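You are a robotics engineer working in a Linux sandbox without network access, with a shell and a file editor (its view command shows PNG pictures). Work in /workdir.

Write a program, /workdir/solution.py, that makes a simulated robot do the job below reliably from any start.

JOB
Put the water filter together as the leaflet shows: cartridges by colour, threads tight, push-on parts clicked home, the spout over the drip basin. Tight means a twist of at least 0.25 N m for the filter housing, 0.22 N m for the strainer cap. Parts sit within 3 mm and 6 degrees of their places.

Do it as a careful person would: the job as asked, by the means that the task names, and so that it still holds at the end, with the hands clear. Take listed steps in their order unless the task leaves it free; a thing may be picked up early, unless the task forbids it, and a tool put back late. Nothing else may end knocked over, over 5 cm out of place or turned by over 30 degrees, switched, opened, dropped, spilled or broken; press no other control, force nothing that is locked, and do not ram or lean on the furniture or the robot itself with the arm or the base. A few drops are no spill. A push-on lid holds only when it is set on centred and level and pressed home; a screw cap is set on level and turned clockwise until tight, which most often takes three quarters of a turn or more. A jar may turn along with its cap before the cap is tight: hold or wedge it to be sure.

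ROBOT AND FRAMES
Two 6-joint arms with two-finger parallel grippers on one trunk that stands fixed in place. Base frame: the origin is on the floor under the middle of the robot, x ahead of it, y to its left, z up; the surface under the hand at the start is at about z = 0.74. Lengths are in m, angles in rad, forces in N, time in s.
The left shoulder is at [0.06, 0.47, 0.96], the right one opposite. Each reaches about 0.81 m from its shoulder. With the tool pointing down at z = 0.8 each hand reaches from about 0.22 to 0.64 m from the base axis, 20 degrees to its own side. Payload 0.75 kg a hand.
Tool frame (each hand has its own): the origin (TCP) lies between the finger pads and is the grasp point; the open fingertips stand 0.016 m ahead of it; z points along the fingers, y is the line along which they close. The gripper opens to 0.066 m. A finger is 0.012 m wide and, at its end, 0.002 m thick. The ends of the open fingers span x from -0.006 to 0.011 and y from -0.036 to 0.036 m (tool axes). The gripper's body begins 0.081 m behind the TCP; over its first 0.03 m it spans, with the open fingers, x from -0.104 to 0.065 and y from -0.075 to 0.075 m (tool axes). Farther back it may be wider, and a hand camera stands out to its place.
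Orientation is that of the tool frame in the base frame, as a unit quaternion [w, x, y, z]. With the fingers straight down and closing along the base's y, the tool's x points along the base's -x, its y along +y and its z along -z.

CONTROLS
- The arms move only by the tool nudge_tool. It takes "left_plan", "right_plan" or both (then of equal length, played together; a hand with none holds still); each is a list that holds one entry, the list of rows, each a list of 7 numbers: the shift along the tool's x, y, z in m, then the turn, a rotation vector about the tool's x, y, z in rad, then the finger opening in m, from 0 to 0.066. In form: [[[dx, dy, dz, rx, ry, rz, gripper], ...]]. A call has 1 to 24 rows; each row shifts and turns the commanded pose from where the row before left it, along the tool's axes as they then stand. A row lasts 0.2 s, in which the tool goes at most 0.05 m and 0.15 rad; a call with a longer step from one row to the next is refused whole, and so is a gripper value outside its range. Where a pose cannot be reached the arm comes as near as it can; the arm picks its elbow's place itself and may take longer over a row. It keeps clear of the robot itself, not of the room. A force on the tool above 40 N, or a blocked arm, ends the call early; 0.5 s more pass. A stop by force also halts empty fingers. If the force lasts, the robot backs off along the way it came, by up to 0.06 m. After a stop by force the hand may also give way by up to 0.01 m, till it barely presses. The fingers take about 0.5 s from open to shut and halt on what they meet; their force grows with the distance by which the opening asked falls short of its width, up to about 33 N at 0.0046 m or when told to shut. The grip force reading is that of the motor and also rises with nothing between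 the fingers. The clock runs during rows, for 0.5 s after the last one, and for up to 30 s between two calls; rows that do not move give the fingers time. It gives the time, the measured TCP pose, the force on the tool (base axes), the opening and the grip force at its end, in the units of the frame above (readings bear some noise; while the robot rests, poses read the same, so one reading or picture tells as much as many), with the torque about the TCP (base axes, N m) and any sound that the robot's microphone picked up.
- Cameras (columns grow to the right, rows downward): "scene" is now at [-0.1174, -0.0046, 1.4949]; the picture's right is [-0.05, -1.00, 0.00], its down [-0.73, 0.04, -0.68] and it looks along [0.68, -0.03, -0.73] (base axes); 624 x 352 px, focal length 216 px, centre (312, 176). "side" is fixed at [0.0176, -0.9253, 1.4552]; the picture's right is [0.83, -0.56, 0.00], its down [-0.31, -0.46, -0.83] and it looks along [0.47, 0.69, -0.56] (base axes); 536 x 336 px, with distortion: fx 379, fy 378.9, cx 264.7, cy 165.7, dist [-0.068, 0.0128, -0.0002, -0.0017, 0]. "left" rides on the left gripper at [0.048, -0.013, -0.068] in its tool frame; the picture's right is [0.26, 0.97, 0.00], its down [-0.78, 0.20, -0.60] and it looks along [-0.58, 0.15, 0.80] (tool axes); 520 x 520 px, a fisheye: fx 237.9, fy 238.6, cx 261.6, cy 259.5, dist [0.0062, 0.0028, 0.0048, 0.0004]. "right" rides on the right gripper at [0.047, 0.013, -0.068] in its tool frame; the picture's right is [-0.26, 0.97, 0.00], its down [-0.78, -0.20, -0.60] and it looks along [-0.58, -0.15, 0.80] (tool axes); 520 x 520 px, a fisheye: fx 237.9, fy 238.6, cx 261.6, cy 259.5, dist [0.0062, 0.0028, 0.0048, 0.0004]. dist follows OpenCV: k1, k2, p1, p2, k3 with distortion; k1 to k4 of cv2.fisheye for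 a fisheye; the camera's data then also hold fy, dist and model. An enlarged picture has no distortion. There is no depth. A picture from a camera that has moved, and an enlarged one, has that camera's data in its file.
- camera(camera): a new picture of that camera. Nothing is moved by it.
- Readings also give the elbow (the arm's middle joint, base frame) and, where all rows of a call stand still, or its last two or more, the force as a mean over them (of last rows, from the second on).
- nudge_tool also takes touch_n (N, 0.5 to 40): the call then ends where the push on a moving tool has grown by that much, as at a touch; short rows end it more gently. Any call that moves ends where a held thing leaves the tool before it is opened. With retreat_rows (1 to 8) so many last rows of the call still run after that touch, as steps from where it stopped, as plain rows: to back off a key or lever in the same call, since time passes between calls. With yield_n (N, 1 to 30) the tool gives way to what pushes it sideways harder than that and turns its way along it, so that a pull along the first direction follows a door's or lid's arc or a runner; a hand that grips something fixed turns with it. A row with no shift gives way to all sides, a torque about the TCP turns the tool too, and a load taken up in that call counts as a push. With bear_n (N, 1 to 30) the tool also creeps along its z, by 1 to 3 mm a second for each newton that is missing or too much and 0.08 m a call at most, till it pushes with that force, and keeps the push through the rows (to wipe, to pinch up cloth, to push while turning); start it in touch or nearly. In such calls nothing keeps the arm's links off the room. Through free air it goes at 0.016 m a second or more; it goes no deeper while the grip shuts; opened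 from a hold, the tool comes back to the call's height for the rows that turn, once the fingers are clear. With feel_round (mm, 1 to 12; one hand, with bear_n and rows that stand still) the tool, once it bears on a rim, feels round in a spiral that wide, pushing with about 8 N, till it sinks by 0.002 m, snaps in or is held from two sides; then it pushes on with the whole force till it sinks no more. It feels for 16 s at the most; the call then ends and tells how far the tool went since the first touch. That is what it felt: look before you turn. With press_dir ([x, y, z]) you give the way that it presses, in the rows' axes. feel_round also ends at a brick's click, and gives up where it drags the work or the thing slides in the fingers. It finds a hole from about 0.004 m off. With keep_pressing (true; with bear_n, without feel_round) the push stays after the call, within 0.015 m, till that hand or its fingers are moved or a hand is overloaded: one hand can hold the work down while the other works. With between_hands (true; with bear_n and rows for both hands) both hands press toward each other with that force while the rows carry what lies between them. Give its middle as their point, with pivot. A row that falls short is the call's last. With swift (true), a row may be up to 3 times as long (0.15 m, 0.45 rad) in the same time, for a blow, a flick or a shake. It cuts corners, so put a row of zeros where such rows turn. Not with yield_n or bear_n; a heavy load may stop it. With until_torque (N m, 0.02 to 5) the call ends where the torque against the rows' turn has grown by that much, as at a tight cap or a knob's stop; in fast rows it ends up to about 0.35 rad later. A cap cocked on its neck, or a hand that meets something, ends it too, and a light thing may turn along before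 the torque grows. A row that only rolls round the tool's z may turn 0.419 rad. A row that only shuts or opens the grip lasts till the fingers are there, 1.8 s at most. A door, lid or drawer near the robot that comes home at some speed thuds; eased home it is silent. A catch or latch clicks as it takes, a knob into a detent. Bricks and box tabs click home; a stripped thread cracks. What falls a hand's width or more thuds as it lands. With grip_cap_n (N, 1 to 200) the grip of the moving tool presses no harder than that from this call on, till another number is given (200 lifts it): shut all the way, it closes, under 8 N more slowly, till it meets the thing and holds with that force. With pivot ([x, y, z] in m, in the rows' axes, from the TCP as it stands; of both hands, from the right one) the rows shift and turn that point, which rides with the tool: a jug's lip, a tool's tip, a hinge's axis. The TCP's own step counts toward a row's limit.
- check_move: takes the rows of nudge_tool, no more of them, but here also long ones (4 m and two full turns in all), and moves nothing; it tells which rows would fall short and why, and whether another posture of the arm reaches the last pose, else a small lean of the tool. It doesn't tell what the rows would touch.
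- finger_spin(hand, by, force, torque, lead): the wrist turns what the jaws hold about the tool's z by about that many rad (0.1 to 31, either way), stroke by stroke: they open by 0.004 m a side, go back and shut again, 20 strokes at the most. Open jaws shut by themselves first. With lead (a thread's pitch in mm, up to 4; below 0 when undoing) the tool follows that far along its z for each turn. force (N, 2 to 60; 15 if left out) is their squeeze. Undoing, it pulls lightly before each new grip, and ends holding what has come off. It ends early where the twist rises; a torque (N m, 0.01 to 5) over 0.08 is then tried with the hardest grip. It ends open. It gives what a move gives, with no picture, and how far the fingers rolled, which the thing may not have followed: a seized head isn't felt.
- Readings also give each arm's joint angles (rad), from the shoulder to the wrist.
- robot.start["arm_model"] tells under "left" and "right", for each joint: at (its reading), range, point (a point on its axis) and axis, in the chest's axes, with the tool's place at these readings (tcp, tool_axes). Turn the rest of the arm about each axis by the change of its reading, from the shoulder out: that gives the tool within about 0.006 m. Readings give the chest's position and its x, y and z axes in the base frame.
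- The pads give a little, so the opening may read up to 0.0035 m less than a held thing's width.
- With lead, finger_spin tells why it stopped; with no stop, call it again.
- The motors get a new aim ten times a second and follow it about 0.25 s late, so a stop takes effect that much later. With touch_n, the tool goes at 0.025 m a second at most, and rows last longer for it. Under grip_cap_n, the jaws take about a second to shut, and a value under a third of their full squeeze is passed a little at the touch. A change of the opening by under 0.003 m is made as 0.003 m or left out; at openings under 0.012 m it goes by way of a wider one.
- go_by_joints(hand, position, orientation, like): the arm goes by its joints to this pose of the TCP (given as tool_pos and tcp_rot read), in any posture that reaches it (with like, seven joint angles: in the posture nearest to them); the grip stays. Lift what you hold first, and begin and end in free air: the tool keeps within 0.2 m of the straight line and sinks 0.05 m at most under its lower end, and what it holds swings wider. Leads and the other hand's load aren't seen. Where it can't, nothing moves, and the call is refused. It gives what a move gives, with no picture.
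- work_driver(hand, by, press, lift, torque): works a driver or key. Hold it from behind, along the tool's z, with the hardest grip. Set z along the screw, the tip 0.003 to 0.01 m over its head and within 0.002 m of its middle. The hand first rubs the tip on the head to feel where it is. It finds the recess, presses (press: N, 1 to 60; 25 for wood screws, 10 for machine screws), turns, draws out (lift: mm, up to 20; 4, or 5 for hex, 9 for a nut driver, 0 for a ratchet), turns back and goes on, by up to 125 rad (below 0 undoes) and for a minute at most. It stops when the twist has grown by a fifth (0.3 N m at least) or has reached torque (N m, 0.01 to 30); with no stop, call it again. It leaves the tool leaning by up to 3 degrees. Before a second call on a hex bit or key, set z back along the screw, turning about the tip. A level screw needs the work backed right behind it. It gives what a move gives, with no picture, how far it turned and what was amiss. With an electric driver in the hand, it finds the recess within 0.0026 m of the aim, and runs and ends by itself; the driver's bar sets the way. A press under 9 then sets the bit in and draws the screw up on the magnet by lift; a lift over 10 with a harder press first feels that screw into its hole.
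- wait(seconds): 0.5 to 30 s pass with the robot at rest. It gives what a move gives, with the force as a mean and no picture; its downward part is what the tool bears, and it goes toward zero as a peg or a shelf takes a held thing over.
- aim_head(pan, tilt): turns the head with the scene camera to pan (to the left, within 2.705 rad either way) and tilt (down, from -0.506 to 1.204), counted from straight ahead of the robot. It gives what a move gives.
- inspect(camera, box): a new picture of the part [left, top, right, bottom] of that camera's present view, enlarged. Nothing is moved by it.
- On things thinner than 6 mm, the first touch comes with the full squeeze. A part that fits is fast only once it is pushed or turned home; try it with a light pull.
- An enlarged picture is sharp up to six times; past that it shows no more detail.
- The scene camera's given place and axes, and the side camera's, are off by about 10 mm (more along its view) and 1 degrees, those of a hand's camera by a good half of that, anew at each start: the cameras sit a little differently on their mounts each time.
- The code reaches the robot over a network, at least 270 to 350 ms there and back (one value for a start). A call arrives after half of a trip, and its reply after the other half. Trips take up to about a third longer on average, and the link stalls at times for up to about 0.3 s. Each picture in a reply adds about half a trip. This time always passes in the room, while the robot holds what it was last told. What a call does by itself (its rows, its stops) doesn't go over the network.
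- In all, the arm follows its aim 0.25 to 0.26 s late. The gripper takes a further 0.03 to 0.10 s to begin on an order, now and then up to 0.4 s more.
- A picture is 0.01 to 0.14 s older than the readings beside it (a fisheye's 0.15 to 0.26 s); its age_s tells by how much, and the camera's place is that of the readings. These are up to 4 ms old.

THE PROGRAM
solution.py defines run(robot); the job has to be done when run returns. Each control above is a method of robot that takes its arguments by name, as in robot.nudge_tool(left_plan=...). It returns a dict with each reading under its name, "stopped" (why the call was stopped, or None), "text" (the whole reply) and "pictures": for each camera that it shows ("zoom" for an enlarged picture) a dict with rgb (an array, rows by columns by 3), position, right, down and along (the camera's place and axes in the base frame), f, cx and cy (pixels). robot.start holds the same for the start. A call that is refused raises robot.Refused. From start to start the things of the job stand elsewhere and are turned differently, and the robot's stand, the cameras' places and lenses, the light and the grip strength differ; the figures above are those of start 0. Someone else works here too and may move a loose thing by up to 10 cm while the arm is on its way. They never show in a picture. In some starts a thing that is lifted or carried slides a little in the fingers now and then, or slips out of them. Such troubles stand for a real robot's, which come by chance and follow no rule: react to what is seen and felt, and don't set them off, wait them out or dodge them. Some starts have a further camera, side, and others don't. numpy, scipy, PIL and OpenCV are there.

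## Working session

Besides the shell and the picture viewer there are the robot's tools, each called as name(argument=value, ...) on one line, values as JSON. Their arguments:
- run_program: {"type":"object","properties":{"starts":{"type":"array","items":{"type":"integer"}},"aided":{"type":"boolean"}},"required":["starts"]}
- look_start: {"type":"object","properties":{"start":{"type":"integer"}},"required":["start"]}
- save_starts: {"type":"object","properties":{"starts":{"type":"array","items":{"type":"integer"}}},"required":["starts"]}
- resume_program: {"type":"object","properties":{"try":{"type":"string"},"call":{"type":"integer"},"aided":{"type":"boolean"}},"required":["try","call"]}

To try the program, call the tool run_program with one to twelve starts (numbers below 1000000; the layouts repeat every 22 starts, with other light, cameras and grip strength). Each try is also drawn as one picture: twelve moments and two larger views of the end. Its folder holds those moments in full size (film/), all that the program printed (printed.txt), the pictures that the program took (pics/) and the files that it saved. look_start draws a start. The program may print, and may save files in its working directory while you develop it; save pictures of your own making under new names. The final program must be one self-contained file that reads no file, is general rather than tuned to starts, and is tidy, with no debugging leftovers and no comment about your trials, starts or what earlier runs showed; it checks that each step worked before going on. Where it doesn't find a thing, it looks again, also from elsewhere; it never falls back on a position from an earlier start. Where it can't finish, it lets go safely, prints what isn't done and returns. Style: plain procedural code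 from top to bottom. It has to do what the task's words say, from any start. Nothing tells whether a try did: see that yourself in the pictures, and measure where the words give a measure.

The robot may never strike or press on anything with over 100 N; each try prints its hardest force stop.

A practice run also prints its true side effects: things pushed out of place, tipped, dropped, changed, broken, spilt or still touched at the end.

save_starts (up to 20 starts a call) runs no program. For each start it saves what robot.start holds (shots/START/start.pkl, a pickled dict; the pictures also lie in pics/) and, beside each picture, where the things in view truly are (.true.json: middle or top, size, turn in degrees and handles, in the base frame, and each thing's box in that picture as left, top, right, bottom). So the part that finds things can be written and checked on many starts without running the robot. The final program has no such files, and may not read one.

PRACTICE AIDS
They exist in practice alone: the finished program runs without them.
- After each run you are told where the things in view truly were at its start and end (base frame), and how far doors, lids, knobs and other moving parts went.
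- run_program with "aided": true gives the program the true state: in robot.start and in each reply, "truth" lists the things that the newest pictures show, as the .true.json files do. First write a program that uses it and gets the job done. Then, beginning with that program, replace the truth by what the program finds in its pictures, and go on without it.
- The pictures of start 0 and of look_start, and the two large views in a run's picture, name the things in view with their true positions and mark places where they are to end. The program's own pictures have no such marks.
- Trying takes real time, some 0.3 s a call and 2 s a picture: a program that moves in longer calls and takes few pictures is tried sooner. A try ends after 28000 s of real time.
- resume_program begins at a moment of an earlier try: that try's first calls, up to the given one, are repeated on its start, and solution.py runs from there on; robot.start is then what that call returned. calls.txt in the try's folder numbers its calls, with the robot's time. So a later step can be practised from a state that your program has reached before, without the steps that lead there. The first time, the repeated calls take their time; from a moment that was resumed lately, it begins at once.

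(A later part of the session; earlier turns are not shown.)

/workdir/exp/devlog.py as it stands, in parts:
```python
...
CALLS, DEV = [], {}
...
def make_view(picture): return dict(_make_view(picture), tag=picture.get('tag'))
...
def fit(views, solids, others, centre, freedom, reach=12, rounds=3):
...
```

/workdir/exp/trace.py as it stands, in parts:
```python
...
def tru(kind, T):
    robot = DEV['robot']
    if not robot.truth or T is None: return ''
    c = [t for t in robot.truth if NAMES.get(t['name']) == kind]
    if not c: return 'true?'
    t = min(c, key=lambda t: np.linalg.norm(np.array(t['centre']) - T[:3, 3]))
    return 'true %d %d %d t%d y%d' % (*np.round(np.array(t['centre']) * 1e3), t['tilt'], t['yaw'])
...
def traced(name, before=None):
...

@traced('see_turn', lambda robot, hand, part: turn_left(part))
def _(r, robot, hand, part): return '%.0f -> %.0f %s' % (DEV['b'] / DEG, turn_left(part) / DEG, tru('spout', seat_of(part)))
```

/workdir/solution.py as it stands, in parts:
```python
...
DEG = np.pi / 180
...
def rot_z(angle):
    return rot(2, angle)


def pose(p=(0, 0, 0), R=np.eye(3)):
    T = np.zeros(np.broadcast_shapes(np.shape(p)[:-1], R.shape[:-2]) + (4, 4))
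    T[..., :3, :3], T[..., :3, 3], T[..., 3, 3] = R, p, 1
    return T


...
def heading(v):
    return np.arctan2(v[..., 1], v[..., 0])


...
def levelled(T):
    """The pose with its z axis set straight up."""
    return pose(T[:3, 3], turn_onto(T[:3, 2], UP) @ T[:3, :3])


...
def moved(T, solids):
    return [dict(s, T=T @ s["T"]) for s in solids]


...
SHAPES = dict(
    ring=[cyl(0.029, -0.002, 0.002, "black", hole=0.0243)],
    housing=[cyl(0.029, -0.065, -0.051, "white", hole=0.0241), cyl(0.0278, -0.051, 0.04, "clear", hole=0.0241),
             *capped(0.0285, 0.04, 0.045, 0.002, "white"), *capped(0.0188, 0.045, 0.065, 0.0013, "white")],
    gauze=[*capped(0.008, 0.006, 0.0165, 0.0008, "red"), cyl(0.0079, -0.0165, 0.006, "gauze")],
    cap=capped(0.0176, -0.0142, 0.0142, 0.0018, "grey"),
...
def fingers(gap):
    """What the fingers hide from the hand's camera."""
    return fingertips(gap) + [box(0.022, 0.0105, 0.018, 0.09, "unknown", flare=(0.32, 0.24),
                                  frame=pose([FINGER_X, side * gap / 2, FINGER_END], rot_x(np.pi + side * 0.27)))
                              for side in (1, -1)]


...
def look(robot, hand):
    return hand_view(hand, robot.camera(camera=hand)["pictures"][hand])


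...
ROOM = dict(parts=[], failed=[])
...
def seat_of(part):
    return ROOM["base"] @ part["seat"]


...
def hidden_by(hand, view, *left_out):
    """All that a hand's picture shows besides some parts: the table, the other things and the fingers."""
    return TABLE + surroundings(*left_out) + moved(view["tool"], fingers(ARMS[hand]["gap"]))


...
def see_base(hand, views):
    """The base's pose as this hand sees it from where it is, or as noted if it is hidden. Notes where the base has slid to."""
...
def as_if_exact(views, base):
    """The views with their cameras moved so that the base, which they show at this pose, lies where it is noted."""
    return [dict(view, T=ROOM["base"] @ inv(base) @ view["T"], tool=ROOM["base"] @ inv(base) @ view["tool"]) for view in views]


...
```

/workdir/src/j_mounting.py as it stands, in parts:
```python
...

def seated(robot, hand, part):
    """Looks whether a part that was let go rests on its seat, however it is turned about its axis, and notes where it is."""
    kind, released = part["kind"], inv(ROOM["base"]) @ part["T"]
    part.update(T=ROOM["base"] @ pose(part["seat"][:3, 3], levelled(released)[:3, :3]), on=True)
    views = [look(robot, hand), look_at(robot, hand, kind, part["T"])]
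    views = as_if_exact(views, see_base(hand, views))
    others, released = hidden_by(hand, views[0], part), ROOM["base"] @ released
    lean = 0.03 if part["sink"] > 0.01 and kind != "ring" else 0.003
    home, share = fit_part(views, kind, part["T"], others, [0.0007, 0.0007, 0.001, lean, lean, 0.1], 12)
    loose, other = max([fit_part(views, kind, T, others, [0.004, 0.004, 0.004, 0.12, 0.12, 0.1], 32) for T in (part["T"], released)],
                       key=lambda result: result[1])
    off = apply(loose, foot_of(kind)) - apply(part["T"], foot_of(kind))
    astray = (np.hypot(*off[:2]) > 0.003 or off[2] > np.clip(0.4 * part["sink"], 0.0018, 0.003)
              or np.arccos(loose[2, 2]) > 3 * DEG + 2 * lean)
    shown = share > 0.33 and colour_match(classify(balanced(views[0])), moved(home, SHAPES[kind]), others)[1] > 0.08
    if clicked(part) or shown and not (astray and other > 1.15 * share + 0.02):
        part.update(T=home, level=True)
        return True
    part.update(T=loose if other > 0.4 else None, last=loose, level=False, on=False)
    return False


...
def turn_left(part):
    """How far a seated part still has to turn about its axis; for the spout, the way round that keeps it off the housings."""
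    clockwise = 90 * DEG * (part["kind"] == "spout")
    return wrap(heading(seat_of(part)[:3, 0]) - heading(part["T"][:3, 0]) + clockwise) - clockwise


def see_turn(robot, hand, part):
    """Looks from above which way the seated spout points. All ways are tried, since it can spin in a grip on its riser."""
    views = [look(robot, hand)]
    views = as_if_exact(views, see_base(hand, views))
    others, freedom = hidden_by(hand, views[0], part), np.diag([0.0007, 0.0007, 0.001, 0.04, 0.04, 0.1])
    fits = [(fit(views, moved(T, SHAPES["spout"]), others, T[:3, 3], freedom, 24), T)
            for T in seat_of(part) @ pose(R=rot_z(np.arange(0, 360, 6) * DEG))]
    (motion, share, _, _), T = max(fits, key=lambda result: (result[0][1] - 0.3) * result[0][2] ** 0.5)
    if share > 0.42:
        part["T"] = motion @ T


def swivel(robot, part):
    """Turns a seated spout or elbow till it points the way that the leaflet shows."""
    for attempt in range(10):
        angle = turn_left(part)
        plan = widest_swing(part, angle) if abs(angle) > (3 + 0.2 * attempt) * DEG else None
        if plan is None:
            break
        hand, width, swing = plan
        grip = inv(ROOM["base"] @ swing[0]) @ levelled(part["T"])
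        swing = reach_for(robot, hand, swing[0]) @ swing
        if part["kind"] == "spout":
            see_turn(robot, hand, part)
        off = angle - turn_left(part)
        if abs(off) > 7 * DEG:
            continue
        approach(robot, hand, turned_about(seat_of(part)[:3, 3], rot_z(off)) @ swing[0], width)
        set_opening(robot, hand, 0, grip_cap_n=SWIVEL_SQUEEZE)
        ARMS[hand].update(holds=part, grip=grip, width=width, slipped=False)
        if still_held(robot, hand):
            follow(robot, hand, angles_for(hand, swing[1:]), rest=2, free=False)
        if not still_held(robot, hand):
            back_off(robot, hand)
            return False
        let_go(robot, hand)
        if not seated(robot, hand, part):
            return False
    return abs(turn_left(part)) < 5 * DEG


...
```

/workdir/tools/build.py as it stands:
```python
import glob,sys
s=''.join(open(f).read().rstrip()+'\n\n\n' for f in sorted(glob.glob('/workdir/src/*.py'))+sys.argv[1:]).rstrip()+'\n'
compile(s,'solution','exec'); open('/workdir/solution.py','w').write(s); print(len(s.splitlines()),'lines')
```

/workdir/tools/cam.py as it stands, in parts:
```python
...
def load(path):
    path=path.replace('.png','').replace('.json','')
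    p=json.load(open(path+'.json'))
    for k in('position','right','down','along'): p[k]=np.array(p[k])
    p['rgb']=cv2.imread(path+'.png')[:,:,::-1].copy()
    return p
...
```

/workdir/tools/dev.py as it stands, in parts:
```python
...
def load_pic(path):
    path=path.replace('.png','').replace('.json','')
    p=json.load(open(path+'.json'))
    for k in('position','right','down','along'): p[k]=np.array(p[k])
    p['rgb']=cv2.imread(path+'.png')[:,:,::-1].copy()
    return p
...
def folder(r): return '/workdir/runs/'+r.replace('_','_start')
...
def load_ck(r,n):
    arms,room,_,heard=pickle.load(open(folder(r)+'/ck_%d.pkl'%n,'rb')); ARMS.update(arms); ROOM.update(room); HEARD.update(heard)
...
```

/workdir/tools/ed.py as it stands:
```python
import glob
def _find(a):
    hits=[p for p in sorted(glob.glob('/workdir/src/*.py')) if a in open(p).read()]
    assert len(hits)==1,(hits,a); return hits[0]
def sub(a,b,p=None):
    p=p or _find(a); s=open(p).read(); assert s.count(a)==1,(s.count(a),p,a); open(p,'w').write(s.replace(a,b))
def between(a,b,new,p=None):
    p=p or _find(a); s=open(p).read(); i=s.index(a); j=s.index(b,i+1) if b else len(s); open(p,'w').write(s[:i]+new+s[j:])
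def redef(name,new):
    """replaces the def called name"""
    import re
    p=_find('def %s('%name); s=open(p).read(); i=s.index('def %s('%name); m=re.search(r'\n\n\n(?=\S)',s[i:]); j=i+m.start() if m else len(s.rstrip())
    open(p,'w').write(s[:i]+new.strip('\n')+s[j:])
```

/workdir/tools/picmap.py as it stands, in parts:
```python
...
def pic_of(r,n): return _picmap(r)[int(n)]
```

```bash
cd /workdir; cat > /tmp/e.py <<'EOF'
exec(open('/workdir/tools/ed.py').read())
between('def see_turn(','def swivel(','')
sub('''def seated(robot, hand, part):''','''def see_turn(hand, views, part, within):
    """Notes which way a seated elbow or spout points, trying all ways within an angle, since it can spin in the fingers."""
    noted, others = pose(seat_of(part)[:3, 3], levelled(part["T"])[:3, :3]), hidden_by(hand, views[0], part)
    fits = [(fit(views, moved(T, SHAPES[part["kind"]]), others, T[:3, 3], np.diag([0.0007, 0.0007, 0.001, 0.04, 0.04, 0.1]), 24), T)
            for T in noted @ pose(R=rot_z(np.arange(-within, within, 6 * DEG)))]
    (motion, share, _, _), T = max(fits, key=lambda result: (result[0][1] - 0.3) * result[0][2] ** 0.5)
    if share > 0.42:
        part["T"] = motion @ T


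def seated(robot, hand, part):''')
sub('''        part.update(T=home, level=True)
        return True
''','''        part.update(T=home, level=True)
        if kind == "elbow":
            see_turn(hand, views, part, 36 * DEG)
        return True
''')
sub('''            see_turn(robot, hand, part)
''','''            views = [look(robot, hand)]
            see_turn(hand, as_if_exact(views, see_base(hand, views)), part, np.pi)
''')
between("@traced('see_turn'",None,'''@traced('see_turn', lambda hand, views, part, w: turn_left(part))
def _(r, hand, views, part, w): return '%.0f -> %.0f %s' % (DEV['b'] / DEG, turn_left(part) / DEG, tru(part['kind'], seat_of(part)))
''','/workdir/exp/trace.py')
EOF
python3 /tmp/e.py; python3 tools/build.py; awk 'length>140' solution.py; sed -n '/^def turn_left/,/^def pressing_pose/p' src/j_mounting.py
cat > /tmp/t.py <<'EOF'
exec(open('/workdir/tools/dev.py').read())
import time
S=pickle.load(open('view/turned.pkl','rb'))
for s in [s for s in S if s['run']=='031_154']:
    cks=sorted(int(f.split('_')[-1][:-4]) for f in glob.glob(folder(s['run'])+'/ck_*.pkl'))
    load_ck(s['run'],min(c for c in cks if c>s['n']))
    part=[p for p in ROOM['parts'] if p['kind']==s['kind']][0]; part['T']=s['T']@pose(R=rot_z(0.3))
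    views=[dict(make_view(load_pic(pic_of(s['run'],v['tag'].split('_')[0]))),**v) for v in s['views']]
    t=time.time(); a=turn_left(part); see_turn('left' if s['kind']=='elbow' else 'right',views,part,36*DEG if s['kind']=='elbow' else np.pi)
    print(s['kind'],round(a/DEG),round(turn_left(part)/DEG),s['truth']['yaw'],round(heading(ROOM['base'][:3,0])/DEG,1),round(time.time()-t,1))
EOF
python3 /tmp/t.py; python3 tools/build.py exp/devlog.py exp/trace.py
```

```text
2404 lines
def turn_left(part):
    """How far a seated part still has to turn about its axis; for the spout, the way round that keeps it off the housings."""
    clockwise = 90 * DEG * (part["kind"] == "spout")
    return wrap(heading(seat_of(part)[:3, 0]) - heading(part["T"][:3, 0]) + clockwise) - clockwise


def swivel(robot, part):
    """Turns a seated spout or elbow till it points the way that the leaflet shows."""
    for attempt in range(10):
        angle = turn_left(part)
        plan = widest_swing(part, angle) if abs(angle) > (3 + 0.2 * attempt) * DEG else None
        if plan is None:
            break
        hand, width, swing = plan
        grip = inv(ROOM["base"] @ swing[0]) @ levelled(part["T"])
        swing = reach_for(robot, hand, swing[0]) @ swing
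        if part["kind"] == "spout":
            views = [look(robot, hand)]
            see_turn(hand, as_if_exact(views, see_base(hand, views)), part, np.pi)
        off = angle - turn_left(part)
        if abs(off) > 7 * DEG:
            continue
        approach(robot, hand, turned_about(seat_of(part)[:3, 3], rot_z(off)) @ swing[0], width)
        set_opening(robot, hand, 0, grip_cap_n=SWIVEL_SQUEEZE)
        ARMS[hand].update(holds=part, grip=grip, width=width, slipped=False)
        if still_held(robot, hand):
            follow(robot, hand, angles_for(hand, swing[1:]), rest=2, free=False)
        if not still_held(robot, hand):
            back_off(robot, hand)
            return False
        let_go(robot, hand)
        if not seated(robot, hand, part):
            return False
    return abs(turn_left(part)) < 5 * DEG


def pressing_pose(part):
elbow -17 -4 -83.0 -0.6 1.0
elbow -18 -7 -82.0 -0.6 0.8
elbow -18 -4 -85.0 -0.6 0.8
elbow -18 -4 -85.0 -0.6 0.8
spout -137 -112 29.0 -1.3 4.8
spout -18 -1 -91.0 -1.3 5.5
2574 lines
```

run_program(starts=[177,182,188,194,197,198,200,201,205,208], aided=true)

```text
start 177: the program ran to its end; ended at 2311 s after 1082 calls; force stops 0; side effects: none; picture: runs/033_start177/film.png
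truly, at the start (base frame, m): seal ring middle [0.459, -0.308, 0.759], turned -89.0 degrees; sediment cartridge middle [0.624, 0.27, 0.784], turned 176.0 degrees; seal ring middle [0.46, -0.386, 0.759], turned -89.0 degrees; carbon cartridge middle [0.519, 0.363, 0.784], turned 113.0 degrees; seal ring middle [0.461, -0.464, 0.759], turned -89.0 degrees; membrane cartridge middle [0.549, 0.167, 0.784], turned -169.0 degrees; gauze strainer middle [0.558, 0.26, 0.756], turned 71.0 degrees; drip basin middle [0.588, -0.352, 0.75], turned -87.0 degrees; drip grid middle [0.267, -0.248, 0.75], turned 167.0 degrees; filter housing middle [0.282, 0.119, 0.769], turned 99.0 degrees; filter housing middle [0.714, 0.446, 0.769], turned -141.0 degrees; filter housing middle [0.271, 0.303, 0.769], turned -76.0 degrees; strainer cap middle [0.309, -0.012, 0.754], turned -65.0 degrees; inlet elbow middle [0.677, 0.178, 0.75], turned 99.0 degrees; tap knob middle [0.57, -0.464, 0.751], turned 28.0 degrees; swan-neck spout middle [0.705, -0.397, 0.835], turned -15.0 degrees
truly, at the end (base frame, m): seal ring middle [0.563, -0.02, 0.776], turned -19.0 degrees; sediment cartridge middle [0.565, 0.065, 0.833], turned 156.0 degrees; seal ring middle [0.563, -0.105, 0.776], turned -18.0 degrees; carbon cartridge middle [0.564, -0.02, 0.833], turned 143.0 degrees; seal ring middle [0.563, 0.065, 0.776], turned 61.0 degrees; membrane cartridge middle [0.563, -0.105, 0.833], turned -180.0 degrees; drip basin middle [0.492, -0.199, 0.784], turned -91.0 degrees; drip grid middle [0.492, -0.198, 0.795], turned 180.0 degrees; filter housing middle [0.562, -0.105, 0.843], turned -164.0 degrees; filter housing middle [0.563, -0.02, 0.843], turned 122.0 degrees; filter housing middle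 [0.564, 0.065, 0.843], turned 124.0 degrees; strainer cap middle [0.477, 0.006, 0.797], turned -33.0 degrees; inlet elbow middle [0.478, 0.091, 0.792], turned -86.0 degrees; tap knob middle [0.476, -0.104, 0.785], turned 77.0 degrees; swan-neck spout middle [0.539, -0.2, 0.855], turned -90.0 degrees; simmer ring middle [0.31, 0.83, 0.756], turned -90.0 degrees

start 182: the program ran to its end; ended at 2002 s after 953 calls; force stops 0; side effects: none; picture: runs/033_start182/film.png
truly, at the start (base frame, m): seal ring middle [0.473, -0.275, 0.759], turned -91.0 degrees; sediment cartridge middle [0.549, 0.289, 0.784], turned 108.0 degrees; seal ring middle [0.471, -0.353, 0.759], turned -91.0 degrees; carbon cartridge middle [0.532, 0.364, 0.784], turned -103.0 degrees; seal ring middle [0.47, -0.431, 0.759], turned -91.0 degrees; membrane cartridge middle [0.629, 0.214, 0.784], turned 50.0 degrees; gauze strainer middle [0.606, 0.365, 0.756], turned 164.0 degrees; drip basin middle [0.57, -0.332, 0.75], turned 144.0 degrees; drip grid middle [0.294, -0.163, 0.75], turned -165.0 degrees; filter housing middle [0.42, 0.311, 0.769], turned -92.0 degrees; filter housing middle [0.785, 0.453, 0.769], turned 114.0 degrees; filter housing middle [0.528, 0.509, 0.769], turned -114.0 degrees; strainer cap middle [0.39, 0.05, 0.754], turned 36.0 degrees; inlet elbow middle [0.646, 0.308, 0.75], turned -107.0 degrees; tap knob middle [0.305, -0.301, 0.751], turned 117.0 degrees; swan-neck spout middle [0.677, -0.288, 0.835], turned -2.0 degrees
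truly, at the end (base frame, m): seal ring middle [0.567, 0.029, 0.776], turned -23.0 degrees; sediment cartridge middle [0.569, 0.114, 0.833], turned 107.0 degrees; seal ring middle [0.57, 0.114, 0.776], turned -30.0 degrees; carbon cartridge middle [0.567, 0.029, 0.833], turned -92.0 degrees; seal ring middle [0.565, -0.056, 0.776], turned -16.0 degrees; membrane cartridge middle [0.566, -0.055, 0.833], turned -33.0 degrees; gauze strainer middle [0.482, 0.056, 0.79], turned 142.0 degrees; drip basin middle [0.494, -0.149, 0.784], turned 89.0 degrees; drip grid middle [0.494, -0.148, 0.795], turned 87.0 degrees; filter housing middle [0.567, 0.029, 0.843], turned 123.0 degrees; filter housing middle [0.565, -0.056, 0.843], turned -179.0 degrees; filter housing middle [0.569, 0.114, 0.843], turned 127.0 degrees; strainer cap middle [0.482, 0.056, 0.797], turned 45.0 degrees; inlet elbow middle [0.484, 0.141, 0.792], turned -89.0 degrees; tap knob middle [0.479, -0.054, 0.785], turned 55.0 degrees; swan-neck spout middle [0.541, -0.151, 0.855], turned -91.0 degrees

start 188: the program ran to its end; ended at 2024 s after 960 calls; force stops 0; side effects: none; picture: runs/033_start188/film.png
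truly, at the start (base frame, m): seal ring middle [0.384, -0.27, 0.759], turned -119.0 degrees; sediment cartridge middle [0.675, 0.343, 0.784], turned -99.0 degrees; seal ring middle [0.346, -0.338, 0.759], turned -119.0 degrees; carbon cartridge middle [0.756, 0.307, 0.784], turned -161.0 degrees; seal ring middle [0.308, -0.406, 0.759], turned -119.0 degrees; membrane cartridge middle [0.587, 0.218, 0.784], turned -103.0 degrees; gauze strainer middle [0.399, 0.244, 0.756], turned 22.0 degrees; drip basin middle [0.618, -0.373, 0.75], turned -123.0 degrees; drip grid middle [0.736, -0.467, 0.75], turned 85.0 degrees; filter housing middle [0.607, 0.318, 0.769], turned 88.0 degrees; filter housing middle [0.342, 0.383, 0.769], turned -143.0 degrees; filter housing middle [0.647, 0.473, 0.769], turned 130.0 degrees; strainer cap middle [0.504, 0.255, 0.754], turned 177.0 degrees; inlet elbow middle [0.51, 0.382, 0.75], turned -40.0 degrees; tap knob middle [0.384, -0.132, 0.751], turned 100.0 degrees; swan-neck spout middle [0.751, -0.314, 0.835], turned -23.0 degrees
truly, at the end (base frame, m): seal ring middle [0.561, 0.115, 0.776], turned -46.0 degrees; sediment cartridge middle [0.56, 0.116, 0.833], turned -119.0 degrees; seal ring middle [0.56, -0.054, 0.776], turned -39.0 degrees; carbon cartridge middle [0.56, 0.031, 0.833], turned -161.0 degrees; seal ring middle [0.559, 0.031, 0.776], turned 140.0 degrees; membrane cartridge middle [0.56, -0.054, 0.833], turned -169.0 degrees; drip basin middle [0.491, -0.149, 0.784], turned -179.0 degrees; drip grid middle [0.491, -0.149, 0.795], turned -179.0 degrees; filter housing middle [0.56, 0.116, 0.843], turned 123.0 degrees; filter housing middle [0.56, -0.054, 0.843], turned 164.0 degrees; filter housing middle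 [0.56, 0.031, 0.843], turned 126.0 degrees; strainer cap middle [0.474, 0.056, 0.797], turned 161.0 degrees; inlet elbow middle [0.474, 0.141, 0.792], turned -90.0 degrees; tap knob middle [0.474, -0.054, 0.785], turned 80.0 degrees; swan-neck spout middle [0.539, -0.151, 0.855], turned -87.0 degrees; simmer ring middle [0.31, 0.88, 0.756], turned -90.0 degrees

start 194: the program ran to its end; ended at 2150 s after 987 calls; force stops 0; side effects: none; picture: runs/033_start194/film.png
truly, at the start (base frame, m): seal ring middle [0.475, -0.277, 0.759], turned -90.0 degrees; sediment cartridge middle [0.606, 0.383, 0.784], turned -171.0 degrees; seal ring middle [0.475, -0.355, 0.759], turned -90.0 degrees; carbon cartridge middle [0.738, 0.384, 0.784], turned -148.0 degrees; seal ring middle [0.475, -0.433, 0.759], turned -90.0 degrees; membrane cartridge middle [0.565, 0.225, 0.784], turned -90.0 degrees; gauze strainer middle [0.405, 0.136, 0.756], turned -42.0 degrees; drip basin middle [0.606, -0.438, 0.75], turned -83.0 degrees; drip grid middle [0.762, -0.459, 0.75], turned -149.0 degrees; filter housing middle [0.679, 0.251, 0.769], turned -5.0 degrees; filter housing middle [0.499, 0.272, 0.769], turned -69.0 degrees; filter housing middle [0.616, 0.487, 0.769], turned -64.0 degrees; strainer cap middle [0.3, 0.269, 0.754], turned -119.0 degrees; inlet elbow middle [0.36, 0.438, 0.75], turned -147.0 degrees; tap knob middle [0.401, -0.431, 0.751], turned 167.0 degrees; swan-neck spout middle [0.738, -0.34, 0.835], turned -28.0 degrees
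truly, at the end (base frame, m): seal ring middle [0.567, 0.032, 0.776], turned -9.0 degrees; sediment cartridge middle [0.568, 0.117, 0.833], turned 159.0 degrees; seal ring middle [0.565, -0.052, 0.776], turned -18.0 degrees; carbon cartridge middle [0.566, 0.033, 0.833], turned -159.0 degrees; seal ring middle [0.567, 0.118, 0.776], turned -96.0 degrees; membrane cartridge middle [0.564, -0.052, 0.833], turned -140.0 degrees; gauze strainer middle [0.48, 0.059, 0.79], turned -43.0 degrees; drip basin middle [0.493, -0.145, 0.784], turned -91.0 degrees; drip grid middle [0.493, -0.145, 0.795], turned 179.0 degrees; filter housing middle [0.564, -0.053, 0.843], turned -104.0 degrees; filter housing middle [0.568, 0.117, 0.843], turned 118.0 degrees; filter housing middle [0.566, 0.032, 0.843], turned 128.0 degrees; strainer cap middle [0.48, 0.059, 0.797], turned -78.0 degrees; inlet elbow middle [0.482, 0.144, 0.792], turned -91.0 degrees; tap knob middle [0.478, -0.051, 0.785], turned -84.0 degrees; swan-neck spout middle [0.54, -0.147, 0.855], turned -92.0 degrees

start 197: the program ran to its end; ended at 2042 s after 1003 calls; force stops 0; side effects: none; picture: runs/033_start197/film.png
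truly, at the start (base frame, m): seal ring middle [0.475, -0.277, 0.759], turned -90.0 degrees; sediment cartridge middle [0.406, 0.288, 0.784], turned 165.0 degrees; seal ring middle [0.475, -0.355, 0.759], turned -90.0 degrees; carbon cartridge middle [0.521, 0.377, 0.784], turned -89.0 degrees; seal ring middle [0.475, -0.433, 0.759], turned -90.0 degrees; membrane cartridge middle [0.479, 0.268, 0.784], turned 46.0 degrees; gauze strainer middle [0.718, 0.268, 0.756], turned -97.0 degrees; drip basin middle [0.576, -0.345, 0.75], turned -69.0 degrees; drip grid middle [0.511, -0.531, 0.75], turned -178.0 degrees; filter housing middle [0.602, 0.267, 0.769], turned -7.0 degrees; filter housing middle [0.575, 0.46, 0.769], turned -167.0 degrees; filter housing middle [0.336, 0.355, 0.769], turned -92.0 degrees; strainer cap middle [0.325, -0.061, 0.754], turned 117.0 degrees; inlet elbow middle [0.773, 0.407, 0.75], turned -164.0 degrees; tap knob middle [0.393, -0.4, 0.751], turned 95.0 degrees; swan-neck spout middle [0.681, -0.365, 0.835], turned -17.0 degrees
truly, at the end (base frame, m): seal ring middle [0.563, 0.029, 0.776], turned -7.0 degrees; sediment cartridge middle [0.565, 0.115, 0.833], turned 113.0 degrees; seal ring middle [0.562, -0.056, 0.776], turned -19.0 degrees; carbon cartridge middle [0.564, 0.03, 0.833], turned -161.0 degrees; seal ring middle [0.565, 0.113, 0.776], turned -89.0 degrees; membrane cartridge middle [0.562, -0.055, 0.833], turned -45.0 degrees; gauze strainer middle [0.478, 0.055, 0.79], turned -99.0 degrees; drip basin middle [0.493, -0.149, 0.784], turned -91.0 degrees; drip grid middle [0.493, -0.149, 0.795], turned 179.0 degrees; filter housing middle [0.563, -0.055, 0.843], turned -103.0 degrees; filter housing middle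 [0.565, 0.115, 0.843], turned -176.0 degrees; filter housing middle [0.564, 0.03, 0.843], turned 151.0 degrees; strainer cap middle [0.478, 0.056, 0.797], turned 147.0 degrees; inlet elbow middle [0.479, 0.141, 0.792], turned -92.0 degrees; tap knob middle [0.477, -0.054, 0.785], turned 63.0 degrees; swan-neck spout middle [0.54, -0.151, 0.855], turned -89.0 degrees

start 198: the program ran to its end; ended at 2276 s after 1038 calls; force stops 0; side effects: none; picture: runs/033_start198/film.png
truly, at the start (base frame, m): seal ring middle [0.36, -0.266, 0.759], turned -89.0 degrees; sediment cartridge middle [0.466, 0.286, 0.784], turned -164.0 degrees; seal ring middle [0.362, -0.344, 0.759], turned -89.0 degrees; carbon cartridge middle [0.547, 0.435, 0.784], turned -25.0 degrees; seal ring middle [0.363, -0.422, 0.759], turned -89.0 degrees; membrane cartridge middle [0.427, 0.216, 0.784], turned 93.0 degrees; gauze strainer middle [0.359, -0.028, 0.756], turned 110.0 degrees; drip basin middle [0.522, -0.328, 0.75], turned 51.0 degrees; drip grid middle [0.55, -0.577, 0.75], turned -49.0 degrees; filter housing middle [0.668, 0.228, 0.769], turned 2.0 degrees; filter housing middle [0.801, 0.436, 0.769], turned 69.0 degrees; filter housing middle [0.375, 0.097, 0.769], turned -141.0 degrees; strainer cap middle [0.384, 0.298, 0.754], turned 160.0 degrees; inlet elbow middle [0.557, 0.224, 0.75], turned -24.0 degrees; tap knob middle [0.69, -0.135, 0.751], turned 136.0 degrees; swan-neck spout middle [0.672, -0.402, 0.835], turned -2.0 degrees
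truly, at the end (base frame, m): seal ring middle [0.569, -0.02, 0.776], turned -19.0 degrees; sediment cartridge middle [0.572, 0.065, 0.833], turned -147.0 degrees; seal ring middle [0.565, -0.106, 0.776], turned -15.0 degrees; carbon cartridge middle [0.569, -0.021, 0.833], turned 51.0 degrees; seal ring middle [0.572, 0.064, 0.776], turned -32.0 degrees; membrane cartridge middle [0.565, -0.105, 0.833], turned -13.0 degrees; gauze strainer middle [0.483, 0.008, 0.79], turned 115.0 degrees; drip basin middle [0.492, -0.198, 0.784], turned -3.0 degrees; drip grid middle [0.491, -0.198, 0.795], turned -3.0 degrees; filter housing middle [0.572, 0.064, 0.843], turned 166.0 degrees; filter housing middle [0.565, -0.106, 0.843], turned 168.0 degrees; filter housing middle [0.568, -0.021, 0.843], turned -164.0 degrees; strainer cap middle [0.484, 0.008, 0.797], turned -165.0 degrees; inlet elbow middle [0.487, 0.093, 0.792], turned -88.0 degrees; tap knob middle [0.479, -0.102, 0.785], turned 153.0 degrees; swan-neck spout middle [0.539, -0.199, 0.855], turned -93.0 degrees

start 200: the program ran to its end; ended at 2002 s after 947 calls; force stops 0; side effects: none; picture: runs/033_start200/film.png
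truly, at the start (base frame, m): seal ring middle [0.466, -0.36, 0.759], turned -83.0 degrees; sediment cartridge middle [0.461, 0.169, 0.784], turned -165.0 degrees; seal ring middle [0.475, -0.438, 0.759], turned -83.0 degrees; carbon cartridge middle [0.615, 0.352, 0.784], turned -97.0 degrees; seal ring middle [0.484, -0.515, 0.759], turned -83.0 degrees; membrane cartridge middle [0.625, 0.15, 0.784], turned -110.0 degrees; gauze strainer middle [0.471, 0.23, 0.756], turned -125.0 degrees; drip basin middle [0.601, -0.4, 0.75], turned -106.0 degrees; drip grid middle [0.48, -0.678, 0.75], turned 153.0 degrees; filter housing middle [0.751, 0.396, 0.769], turned 178.0 degrees; filter housing middle [0.299, 0.174, 0.769], turned -35.0 degrees; filter housing middle [0.727, 0.275, 0.769], turned -53.0 degrees; strainer cap middle [0.39, 0.044, 0.754], turned 128.0 degrees; inlet elbow middle [0.719, 0.178, 0.75], turned 98.0 degrees; tap knob middle [0.32, -0.372, 0.751], turned 108.0 degrees; swan-neck spout middle [0.698, -0.408, 0.835], turned -2.0 degrees
truly, at the end (base frame, m): seal ring middle [0.57, -0.067, 0.776], turned -17.0 degrees; sediment cartridge middle [0.573, 0.018, 0.833], turned -122.0 degrees; seal ring middle [0.567, -0.152, 0.776], turned -63.0 degrees; carbon cartridge middle [0.57, -0.067, 0.833], turned 155.0 degrees; seal ring middle [0.573, 0.018, 0.776], turned -74.0 degrees; membrane cartridge middle [0.567, -0.152, 0.833], turned -161.0 degrees; drip basin middle [0.494, -0.245, 0.784], turned 178.0 degrees; drip grid middle [0.495, -0.245, 0.795], turned 88.0 degrees; filter housing middle [0.572, 0.018, 0.843], turned 167.0 degrees; filter housing middle [0.569, -0.067, 0.843], turned 153.0 degrees; filter housing middle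 [0.566, -0.152, 0.843], turned -103.0 degrees; strainer cap middle [0.484, -0.039, 0.797], turned 94.0 degrees; inlet elbow middle [0.487, 0.045, 0.792], turned -88.0 degrees; tap knob middle [0.48, -0.149, 0.785], turned 46.0 degrees; swan-neck spout middle [0.541, -0.246, 0.855], turned -92.0 degrees; simmer ring middle [0.31, 0.78, 0.756], turned -90.0 degrees

start 201: the program ran to its end; ended at 1888 s after 865 calls; force stops 0; side effects: none; picture: runs/033_start201/film.png
truly, at the start (base frame, m): seal ring middle [0.411, -0.27, 0.759], turned -76.0 degrees; sediment cartridge middle [0.55, 0.274, 0.784], turned 157.0 degrees; seal ring middle [0.43, -0.346, 0.759], turned -76.0 degrees; carbon cartridge middle [0.625, 0.35, 0.784], turned -113.0 degrees; seal ring middle [0.448, -0.422, 0.759], turned -76.0 degrees; membrane cartridge middle [0.439, 0.263, 0.784], turned -28.0 degrees; gauze strainer middle [0.516, 0.335, 0.756], turned -102.0 degrees; drip basin middle [0.593, -0.346, 0.75], turned -97.0 degrees; drip grid middle [0.592, -0.249, 0.75], turned -71.0 degrees; filter housing middle [0.334, 0.231, 0.769], turned -104.0 degrees; filter housing middle [0.489, 0.454, 0.769], turned -82.0 degrees; filter housing middle [0.396, 0.402, 0.769], turned -107.0 degrees; strainer cap middle [0.389, -0.059, 0.754], turned 96.0 degrees; inlet elbow middle [0.685, 0.413, 0.75], turned -56.0 degrees; tap knob middle [0.734, -0.447, 0.751], turned 155.0 degrees; swan-neck spout middle [0.689, -0.336, 0.835], turned 9.0 degrees
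truly, at the end (base frame, m): seal ring middle [0.563, 0.029, 0.776], turned -8.0 degrees; sediment cartridge middle [0.562, 0.114, 0.833], turned 148.0 degrees; seal ring middle [0.561, -0.057, 0.776], turned -15.0 degrees; carbon cartridge middle [0.562, 0.028, 0.833], turned -122.0 degrees; seal ring middle [0.562, 0.114, 0.776], turned -6.0 degrees; membrane cartridge middle [0.561, -0.056, 0.833], turned 32.0 degrees; gauze strainer middle [0.476, 0.054, 0.79], turned -112.0 degrees; drip basin middle [0.492, -0.151, 0.784], turned 180.0 degrees; drip grid middle [0.492, -0.15, 0.795], turned -90.0 degrees; filter housing middle [0.562, 0.028, 0.843], turned 144.0 degrees; filter housing middle [0.563, 0.113, 0.843], turned 113.0 degrees; filter housing middle [0.561, -0.057, 0.843], turned 117.0 degrees; strainer cap middle [0.476, 0.054, 0.797], turned 109.0 degrees; inlet elbow middle [0.477, 0.139, 0.792], turned -91.0 degrees; tap knob middle [0.475, -0.056, 0.785], turned -165.0 degrees; swan-neck spout middle [0.539, -0.152, 0.855], turned -89.0 degrees

start 205: the program ran to its end; ended at 1883 s after 901 calls; force stops 0; side effects: none; picture: runs/033_start205/film.png
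truly, at the start (base frame, m): seal ring middle [0.386, -0.294, 0.759], turned -89.0 degrees; sediment cartridge middle [0.469, 0.223, 0.784], turned -74.0 degrees; seal ring middle [0.387, -0.372, 0.759], turned -89.0 degrees; carbon cartridge middle [0.699, 0.254, 0.784], turned -79.0 degrees; seal ring middle [0.388, -0.45, 0.759], turned -89.0 degrees; membrane cartridge middle [0.546, 0.261, 0.784], turned 44.0 degrees; gauze strainer middle [0.328, -0.025, 0.756], turned 50.0 degrees; drip basin middle [0.576, -0.295, 0.75], turned -107.0 degrees; drip grid middle [0.662, -0.544, 0.75], turned 174.0 degrees; filter housing middle [0.389, 0.465, 0.769], turned -169.0 degrees; filter housing middle [0.772, 0.29, 0.769], turned 95.0 degrees; filter housing middle [0.362, 0.27, 0.769], turned 90.0 degrees; strainer cap middle [0.445, 0.373, 0.754], turned -103.0 degrees; inlet elbow middle [0.663, 0.379, 0.75], turned 157.0 degrees; tap knob middle [0.519, -0.386, 0.751], turned 87.0 degrees; swan-neck spout middle [0.68, -0.324, 0.835], turned -12.0 degrees
truly, at the end (base frame, m): seal ring middle [0.562, 0.031, 0.776], turned -6.0 degrees; sediment cartridge middle [0.563, 0.116, 0.833], turned -95.0 degrees; seal ring middle [0.562, -0.055, 0.776], turned -19.0 degrees; carbon cartridge middle [0.562, 0.031, 0.833], turned -89.0 degrees; seal ring middle [0.563, 0.114, 0.776], turned -1.0 degrees; membrane cartridge middle [0.563, -0.055, 0.833], turned -37.0 degrees; gauze strainer middle [0.477, 0.055, 0.79], turned 69.0 degrees; drip basin middle [0.493, -0.149, 0.784], turned 180.0 degrees; drip grid middle [0.493, -0.148, 0.795], turned -179.0 degrees; filter housing middle [0.563, 0.115, 0.843], turned -143.0 degrees; filter housing middle [0.562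, -0.055, 0.843], turned -125.0 degrees; filter housing middle [0.563, 0.03, 0.843], turned 139.0 degrees; strainer cap middle [0.477, 0.056, 0.797], turned -179.0 degrees; inlet elbow middle [0.477, 0.141, 0.792], turned -89.0 degrees; tap knob middle [0.476, -0.054, 0.785], turned 136.0 degrees; swan-neck spout middle [0.54, -0.15, 0.855], turned -90.0 degrees

start 208: the program ran to its end; ended at 2129 s after 988 calls; force stops 0; side effects: none; picture: runs/033_start208/film.png
truly, at the start (base frame, m): seal ring middle [0.386, -0.369, 0.759], turned -117.0 degrees; sediment cartridge middle [0.5, 0.208, 0.784], turned -52.0 degrees; seal ring middle [0.351, -0.438, 0.759], turned -117.0 degrees; carbon cartridge middle [0.373, 0.284, 0.784], turned -43.0 degrees; seal ring middle [0.316, -0.508, 0.759], turned -117.0 degrees; membrane cartridge middle [0.604, 0.13, 0.784], turned -4.0 degrees; gauze strainer middle [0.447, 0.123, 0.756], turned 38.0 degrees; drip basin middle [0.721, -0.565, 0.75], turned 147.0 degrees; drip grid middle [0.534, -0.395, 0.75], turned 26.0 degrees; filter housing middle [0.389, 0.396, 0.769], turned 110.0 degrees; filter housing middle [0.633, 0.243, 0.769], turned 13.0 degrees; filter housing middle [0.718, 0.383, 0.769], turned 13.0 degrees; strainer cap middle [0.541, 0.353, 0.754], turned -72.0 degrees; inlet elbow middle [0.376, 0.196, 0.75], turned 71.0 degrees; tap knob middle [0.571, -0.629, 0.751], turned 37.0 degrees; swan-neck spout middle [0.663, -0.44, 0.835], turned -13.0 degrees
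truly, at the end (base frame, m): seal ring middle [0.564, 0.016, 0.776], turned -23.0 degrees; sediment cartridge middle [0.563, 0.017, 0.833], turned 5.0 degrees; seal ring middle [0.563, -0.068, 0.776], turned -17.0 degrees; carbon cartridge middle [0.563, -0.068, 0.833], turned -93.0 degrees; seal ring middle [0.562, -0.153, 0.776], turned 153.0 degrees; membrane cartridge middle [0.562, -0.153, 0.833], turned -73.0 degrees; gauze strainer middle [0.477, -0.042, 0.79], turned 72.0 degrees; drip basin middle [0.492, -0.247, 0.784], turned -180.0 degrees; drip grid middle [0.492, -0.247, 0.795], turned 92.0 degrees; filter housing middle [0.563, 0.017, 0.843], turned 134.0 degrees; filter housing middle [0.563, -0.068, 0.843], turned -149.0 degrees; filter housing middle [0.562, -0.153, 0.843], turned -12.0 degrees; strainer cap middle [0.477, -0.042, 0.797], turned -80.0 degrees; inlet elbow middle [0.477, 0.043, 0.792], turned -87.0 degrees; tap knob middle [0.476, -0.152, 0.785], turned 101.0 degrees; swan-neck spout middle [0.54, -0.248, 0.855], turned -90.0 degrees
```

```bash
cd /workdir; tar czf src_033.tgz src; for s in 177 182 188 194 197 198 200 201 205 208; do echo "== $s"; awk '/mount_part knob/{f=1} /mount_part elbow/{f=0} f' runs/033_start$s/log.txt | grep -E "see_turn|press_home|widest|snap|push|pressing" | cut -c1-110 | sed 's/^\[[0-9]* [0-9]*s\]//' ; grep "screwed_down" runs/033_start$s/log.txt | tail -1 | grep -o "base.*) [-0-9.]*"; done
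```

```text
== 177
 push 12 F (-2 1 16) moved (-0.1 0.2 -0.1)
 see_turn 6 -> 6 true 479 91 793 t0 y-96
 widest_swing left w19 n1 15/-33..15/-27
 see_turn -3 -> -3 true 478 91 793 t0 y-86
 pressing_pose left 7/-9
 push 20 F (-4 5 19) moved (-0.9 -0.8 -1.8)
   [888] nudge_tool  heard=snap 
 push 28 F (-1 1 29) moved (1.6 1.7 -2.1)
 press_home True true 478 91 792 t0 y-86
base (4.9 0.8) -0.6
== 182
 see_turn -1 -> -2 true 484 141 793 t0 y-90
 pressing_pose left 7/-21
   [840] nudge_tool  heard=snap 
 push 20 F (-4 3 21) moved (-0.8 1.5 -1.2)
 press_home True true 484 141 792 t0 y-89
base (8.4 0.9) -1.6
== 188
 see_turn 1 -> 0 true 474 140 793 t0 y-90
 pressing_pose left 7/-13
   [835] nudge_tool  heard=snap 
 push 20 F (4 -3 21) moved (-0.4 1.2 -1.2)
 press_home True true 474 140 792 t0 y-90
base (0.1 2.3) -0.1
== 194
 see_turn 1 -> 1 true 483 144 793 t0 y-91
 pressing_pose left 7/0
   [862] nudge_tool  heard=snap 
 push 20 F (-2 4 21) moved (-0.2 0.8 -1.0)
 press_home True true 482 144 792 t0 y-91
base (6.9 4.3) -1.5
== 197
 push 12 F (1 -1 11) moved (-0.2 1.3 -6.3)
 see_turn 1 -> 1 true 479 140 793 t0 y-91
 pressing_pose left 7/25
   [892] nudge_tool  heard=snap 
 push 20 F (-2 1 20) moved (-1.5 1.2 -2.7)
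 press_home True true 479 141 792 t0 y-92
base (3.2 -0.4) -0.6
== 198
 see_turn -1 -> -20 true 486 93 793 t0 y-74
 widest_swing left w19 n3 15/-12..15/-31
 see_turn -3 -> -3 true 487 93 793 t0 y-88
 widest_swing left w19 n1 15/-28..15/-31
 see_turn -3 -> -3 true 487 93 793 t0 y-88
 pressing_pose left 7/-3
   [896] nudge_tool  heard=snap 
 push 20 F (5 -5 23) moved (-0.4 0.4 -1.5)
 press_home True true 487 93 792 t0 y-88
base (9.1 -0.8) -2.7
== 200
 see_turn 13 -> 21 true 488 45 793 t0 y-111
 widest_swing left w30 n3 15/22..15/42
 see_turn 3 -> 3 true 487 45 793 t0 y-93
 widest_swing left w19 n1 15/-30..15/-27
 see_turn -9 -> -9 true 486 45 793 t0 y-82
 widest_swing left w19 n2 15/-17..15/-26
 see_turn -2 -> -2 true 487 45 793 t0 y-88
 pressing_pose left 14/0
   [852] nudge_tool  heard=snap 
 push 20 F (-3 2 21) moved (0.0 0.3 -1.8)
 press_home True true 487 45 792 t0 y-88
base (10.3 3.3) -1.9
== 201
 see_turn 1 -> 1 true 477 139 793 t0 y-91
 pressing_pose left 0/38
   [745] nudge_tool  heard=snap 
 push 20 F (1 -0 19) moved (0.2 0.2 -2.7)
 press_home True true 477 139 792 t0 y-91
base (2.8 -1.0) -0.3
== 205
 see_turn -4 -> -19 true 476 140 793 t0 y-71
 widest_swing left w19 n3 15/-12..15/-31
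 see_turn -6 -> -6 true 477 141 793 t0 y-83
 widest_swing left w30 n1 15/43..15/37
 see_turn 1 -> 0 true 477 141 793 t0 y-89
 pressing_pose left 7/23
   [800] nudge_tool  heard=snap 
 push 20 F (-2 1 21) moved (-2.0 -0.9 -1.3)
 press_home True true 477 141 792 t0 y-89
base (3.2 0.3) -0.2
== 208
 see_turn -2 -> -3 true 478 42 793 t0 y-87
 pressing_pose left 14/1
   [849] nudge_tool  heard=snap 
 push 20 F (-4 5 19) moved (-0.3 0.4 -2.0)
 press_home True true 477 43 792 t0 y-87
base (5.3 1.4) -0.5
```

```bash
cd /workdir; python3 tools/odd.py 033 177 182 188 194 197 198 200 201 205 208 | cut -c1-170 | head -120
```

```text
== 177 ring:0,1,1 hous:1,1,2 cap:7 elbo:2 grid:11
 92 ring stopped=stopped in row 4 (left hand): the held thing left the tool; th
 93 ring slide HELD BACK (-0.3 0.4 -2.4)
 94 ring still_held LOST
 103 ring find_again ring (553 69 775)
 159  shift_part False elbow (668 188 751)t96 -> (668 188 751)t96
 181  shift_part True membrane (541 171 784) -> (392 179 784)
 201  shift_part True elbow (668 188 751)t96 -> (365 -94 751)t96
 889 elbow push 28 F (-1 1 29) moved (1.6 1.7 -2.1)
 1082 spout undone_steps [] (-0.7 -0.5 0.5) (2.4 1.3 0.3)
 end [1082] 2307s cpu 316
== 182 elbo:9 grid:2
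 470 housing see_base HIDDEN
 912 spout seated False (3.8 0.5 -2.5) t4.2 turn -88 true 585 -195 854 t4 y6
 930 spout seated False (3.2 -0.4 -3.2) t4.4 turn -1 true 536 -149 854 t4 y-91
 953 spout undone_steps [] (0.6 -0.3 -2.0) (-0.3 0.9 0.1)
 end [953] 1999s cpu 261
== 188 ring:2,1,2 knob:2 elbo:2 grid:2
 139 ring slid (5.1 -0.3 -1.2)(-0.2 0.0 0.5)
 146 ring stopped=stopped in row 4 (right hand): the held thing left the tool; t
 147 ring slide HELD BACK (2.2 1.1 10.1)
 148 ring still_held LOST
 148 ring line_up NONE
 157 ring find_again ring (557 32 775)
 269 membrane line_up NONE
 298 membrane slid (3.4 -0.3 5.5)(-0.0 -2.2 -0.3)
 960 spout undone_steps [] (-0.5 -0.3 0.6) (0.8 0.3 -0.2)
 end [960] 2020s cpu 272
== 194 ring:1,1,2 grid:4
 84 ring still_held LOST
 85 ring take False gap 65.6 true 397 25 742 t0 y-63
 94 ring find_again ring (401 33 742)
 987 spout undone_steps [] (0.7 0.8 -1.4) (0.6 0.8 0.4)
 end [987] 2146s cpu 280
== 197 ring:1,1,4 gauz:3 elbo:5 grid:2
 131 ring stopped=stopped in row 4 (right hand): the held thing left the tool; t
 132 ring slide HELD BACK (1.6 1.2 4.2)
 133 ring still_held LOST
 133 ring line_up NONE
 142 ring find_again ring (558 14 775)
 627 cap locate False (324 -76 754) -> (336 -156 752)
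 627 cap take False gap 66.0 true 336 -136 754 t0 y117
 909 basin see_base (4.9 -2.4 -0.3) (0.1 0.7 -0.3)
 966 spout seated False (2.9 0.8 -1.7) t4.7 turn -90 true 579 -195 854 t4 y0
 1003 spout undone_steps [] (-0.2 1.1 -0.9) (1.3 -0.0 -0.7)
 end [1003] 2039s cpu 277
== 198 memb:2 elbo:2 basi:2 grid:4
 157  shift_part False housing (817 420 769)t90 -> (817 420 769)t90
 171 ring draw housing left 45/13 w0 (-40 0) (817 420 769)t90 true 801 436 769 t90 y69 -> (784 432 768)t90 true 770 445 769 t
 171  shift_part False housing (784 432 768)t90 -> (784 432 768)t90
 184 ring draw housing left 37/-2 w0 (-40 0) (784 432 768)t90 true 770 445 769 t90 y162 -> (760 437 768)t90 true 745 449 768 
 184  shift_part False knob (694 -147 751) -> (694 -147 751)
 199 ring draw knob right 45/18 w48 (-7 -39) (694 -147 751) true 690 -135 751 t0 y136 -> (688 -187 752) true 683 -174 751 t0 
 945 grid see_base HIDDEN
 1003 spout seated False (3.0 1.4 -1.8) t4.8 turn -120 true 600 -240 854 t4 y29
 1038 spout undone_steps [] (0.6 -0.0 -2.1) (-0.8 -0.4 -0.2)
 end [1038] 2273s cpu 338
== 200 
 453 screw 8.6 after 96:19 96:7 95:11 95:18 95:11 96:13 96:9 95:19 95:14 95:6 95:8 48!:-19 37!:-39 2!:-30 base (5.3 0.9) -1.2 true 565 15 843 t0 y168
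 721 elbow locate False (700 193 758) -> (709 195 750)t96
 721 elbow take False gap 66.0 true 719 178 750 t96 y98
 721 NOPLAN elbow (709 195 750)t96 NONE
 733 elbow locate False (693 210 749)t97 -> (677 224 749)t97
 733 elbow draw elbow left 45/-22 w48 (-31 26) (709 195 750)t96 true 719 178 750 t96 y98 -> (677 224 749)t97 true 684 207 750 
 914 spout seated False (3.1 0.9 -2.1) t4.7 turn -88 true 581 -292 854 t4 y1
 947 spout undone_steps [] (0.1 -0.4 -2.0) (1.4 -0.0 -1.0)
 end [947] 1999s cpu 298
== 201 ring:1,2,1 gauz:2 cap:2 grid:2
 689 elbow locate False (683 426 751)t95 -> (682 425 751)t95
 689 elbow take False gap 65.5 true 685 413 750 t96 y-56
 865 spout undone_steps [] (0.8 1.3 -2.3) (0.6 0.0 -0.2)
 end [865] 1884s cpu 263
== 205 ring:1,2,2
 901 spout undone_steps [] (0.1 -0.1 -0.3) (1.2 0.9 -0.3)
 end [901] 1880s cpu 265
== 208 ring:2,2,1 hous:5,1,1 basi:2
 535 housing locate False (717 384 769)t90 -> (700 305 768)t90
 535 housing take False gap 65.9 true 703 304 769 t90 y-103
 852 NOPLAN basin (709 -563 749) NONE
 866 basin draw basin right 29/30 w0 (-38 14) (709 -563 749) true 721 -565 750 t0 y147 -> (680 -552 751) true 688 -553 750 t0 
 866 NOPLAN basin (680 -552 751) NONE
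 879 basin draw basin right 29/37 w0 (-40 0) (680 -552 751) true 688 -553 750 t0 y149 -> (648 -549 751) true 657 -550 750 t0 y
 952 spout seated False (2.9 1.1 -1.8) t4.6 turn -90 true 582 -292 854 t4 y4
 988 spout undone_steps [] (-1.1 -0.6 -0.5) (1.3 1.2 -0.1)
 end [988] 2125s cpu 293
```

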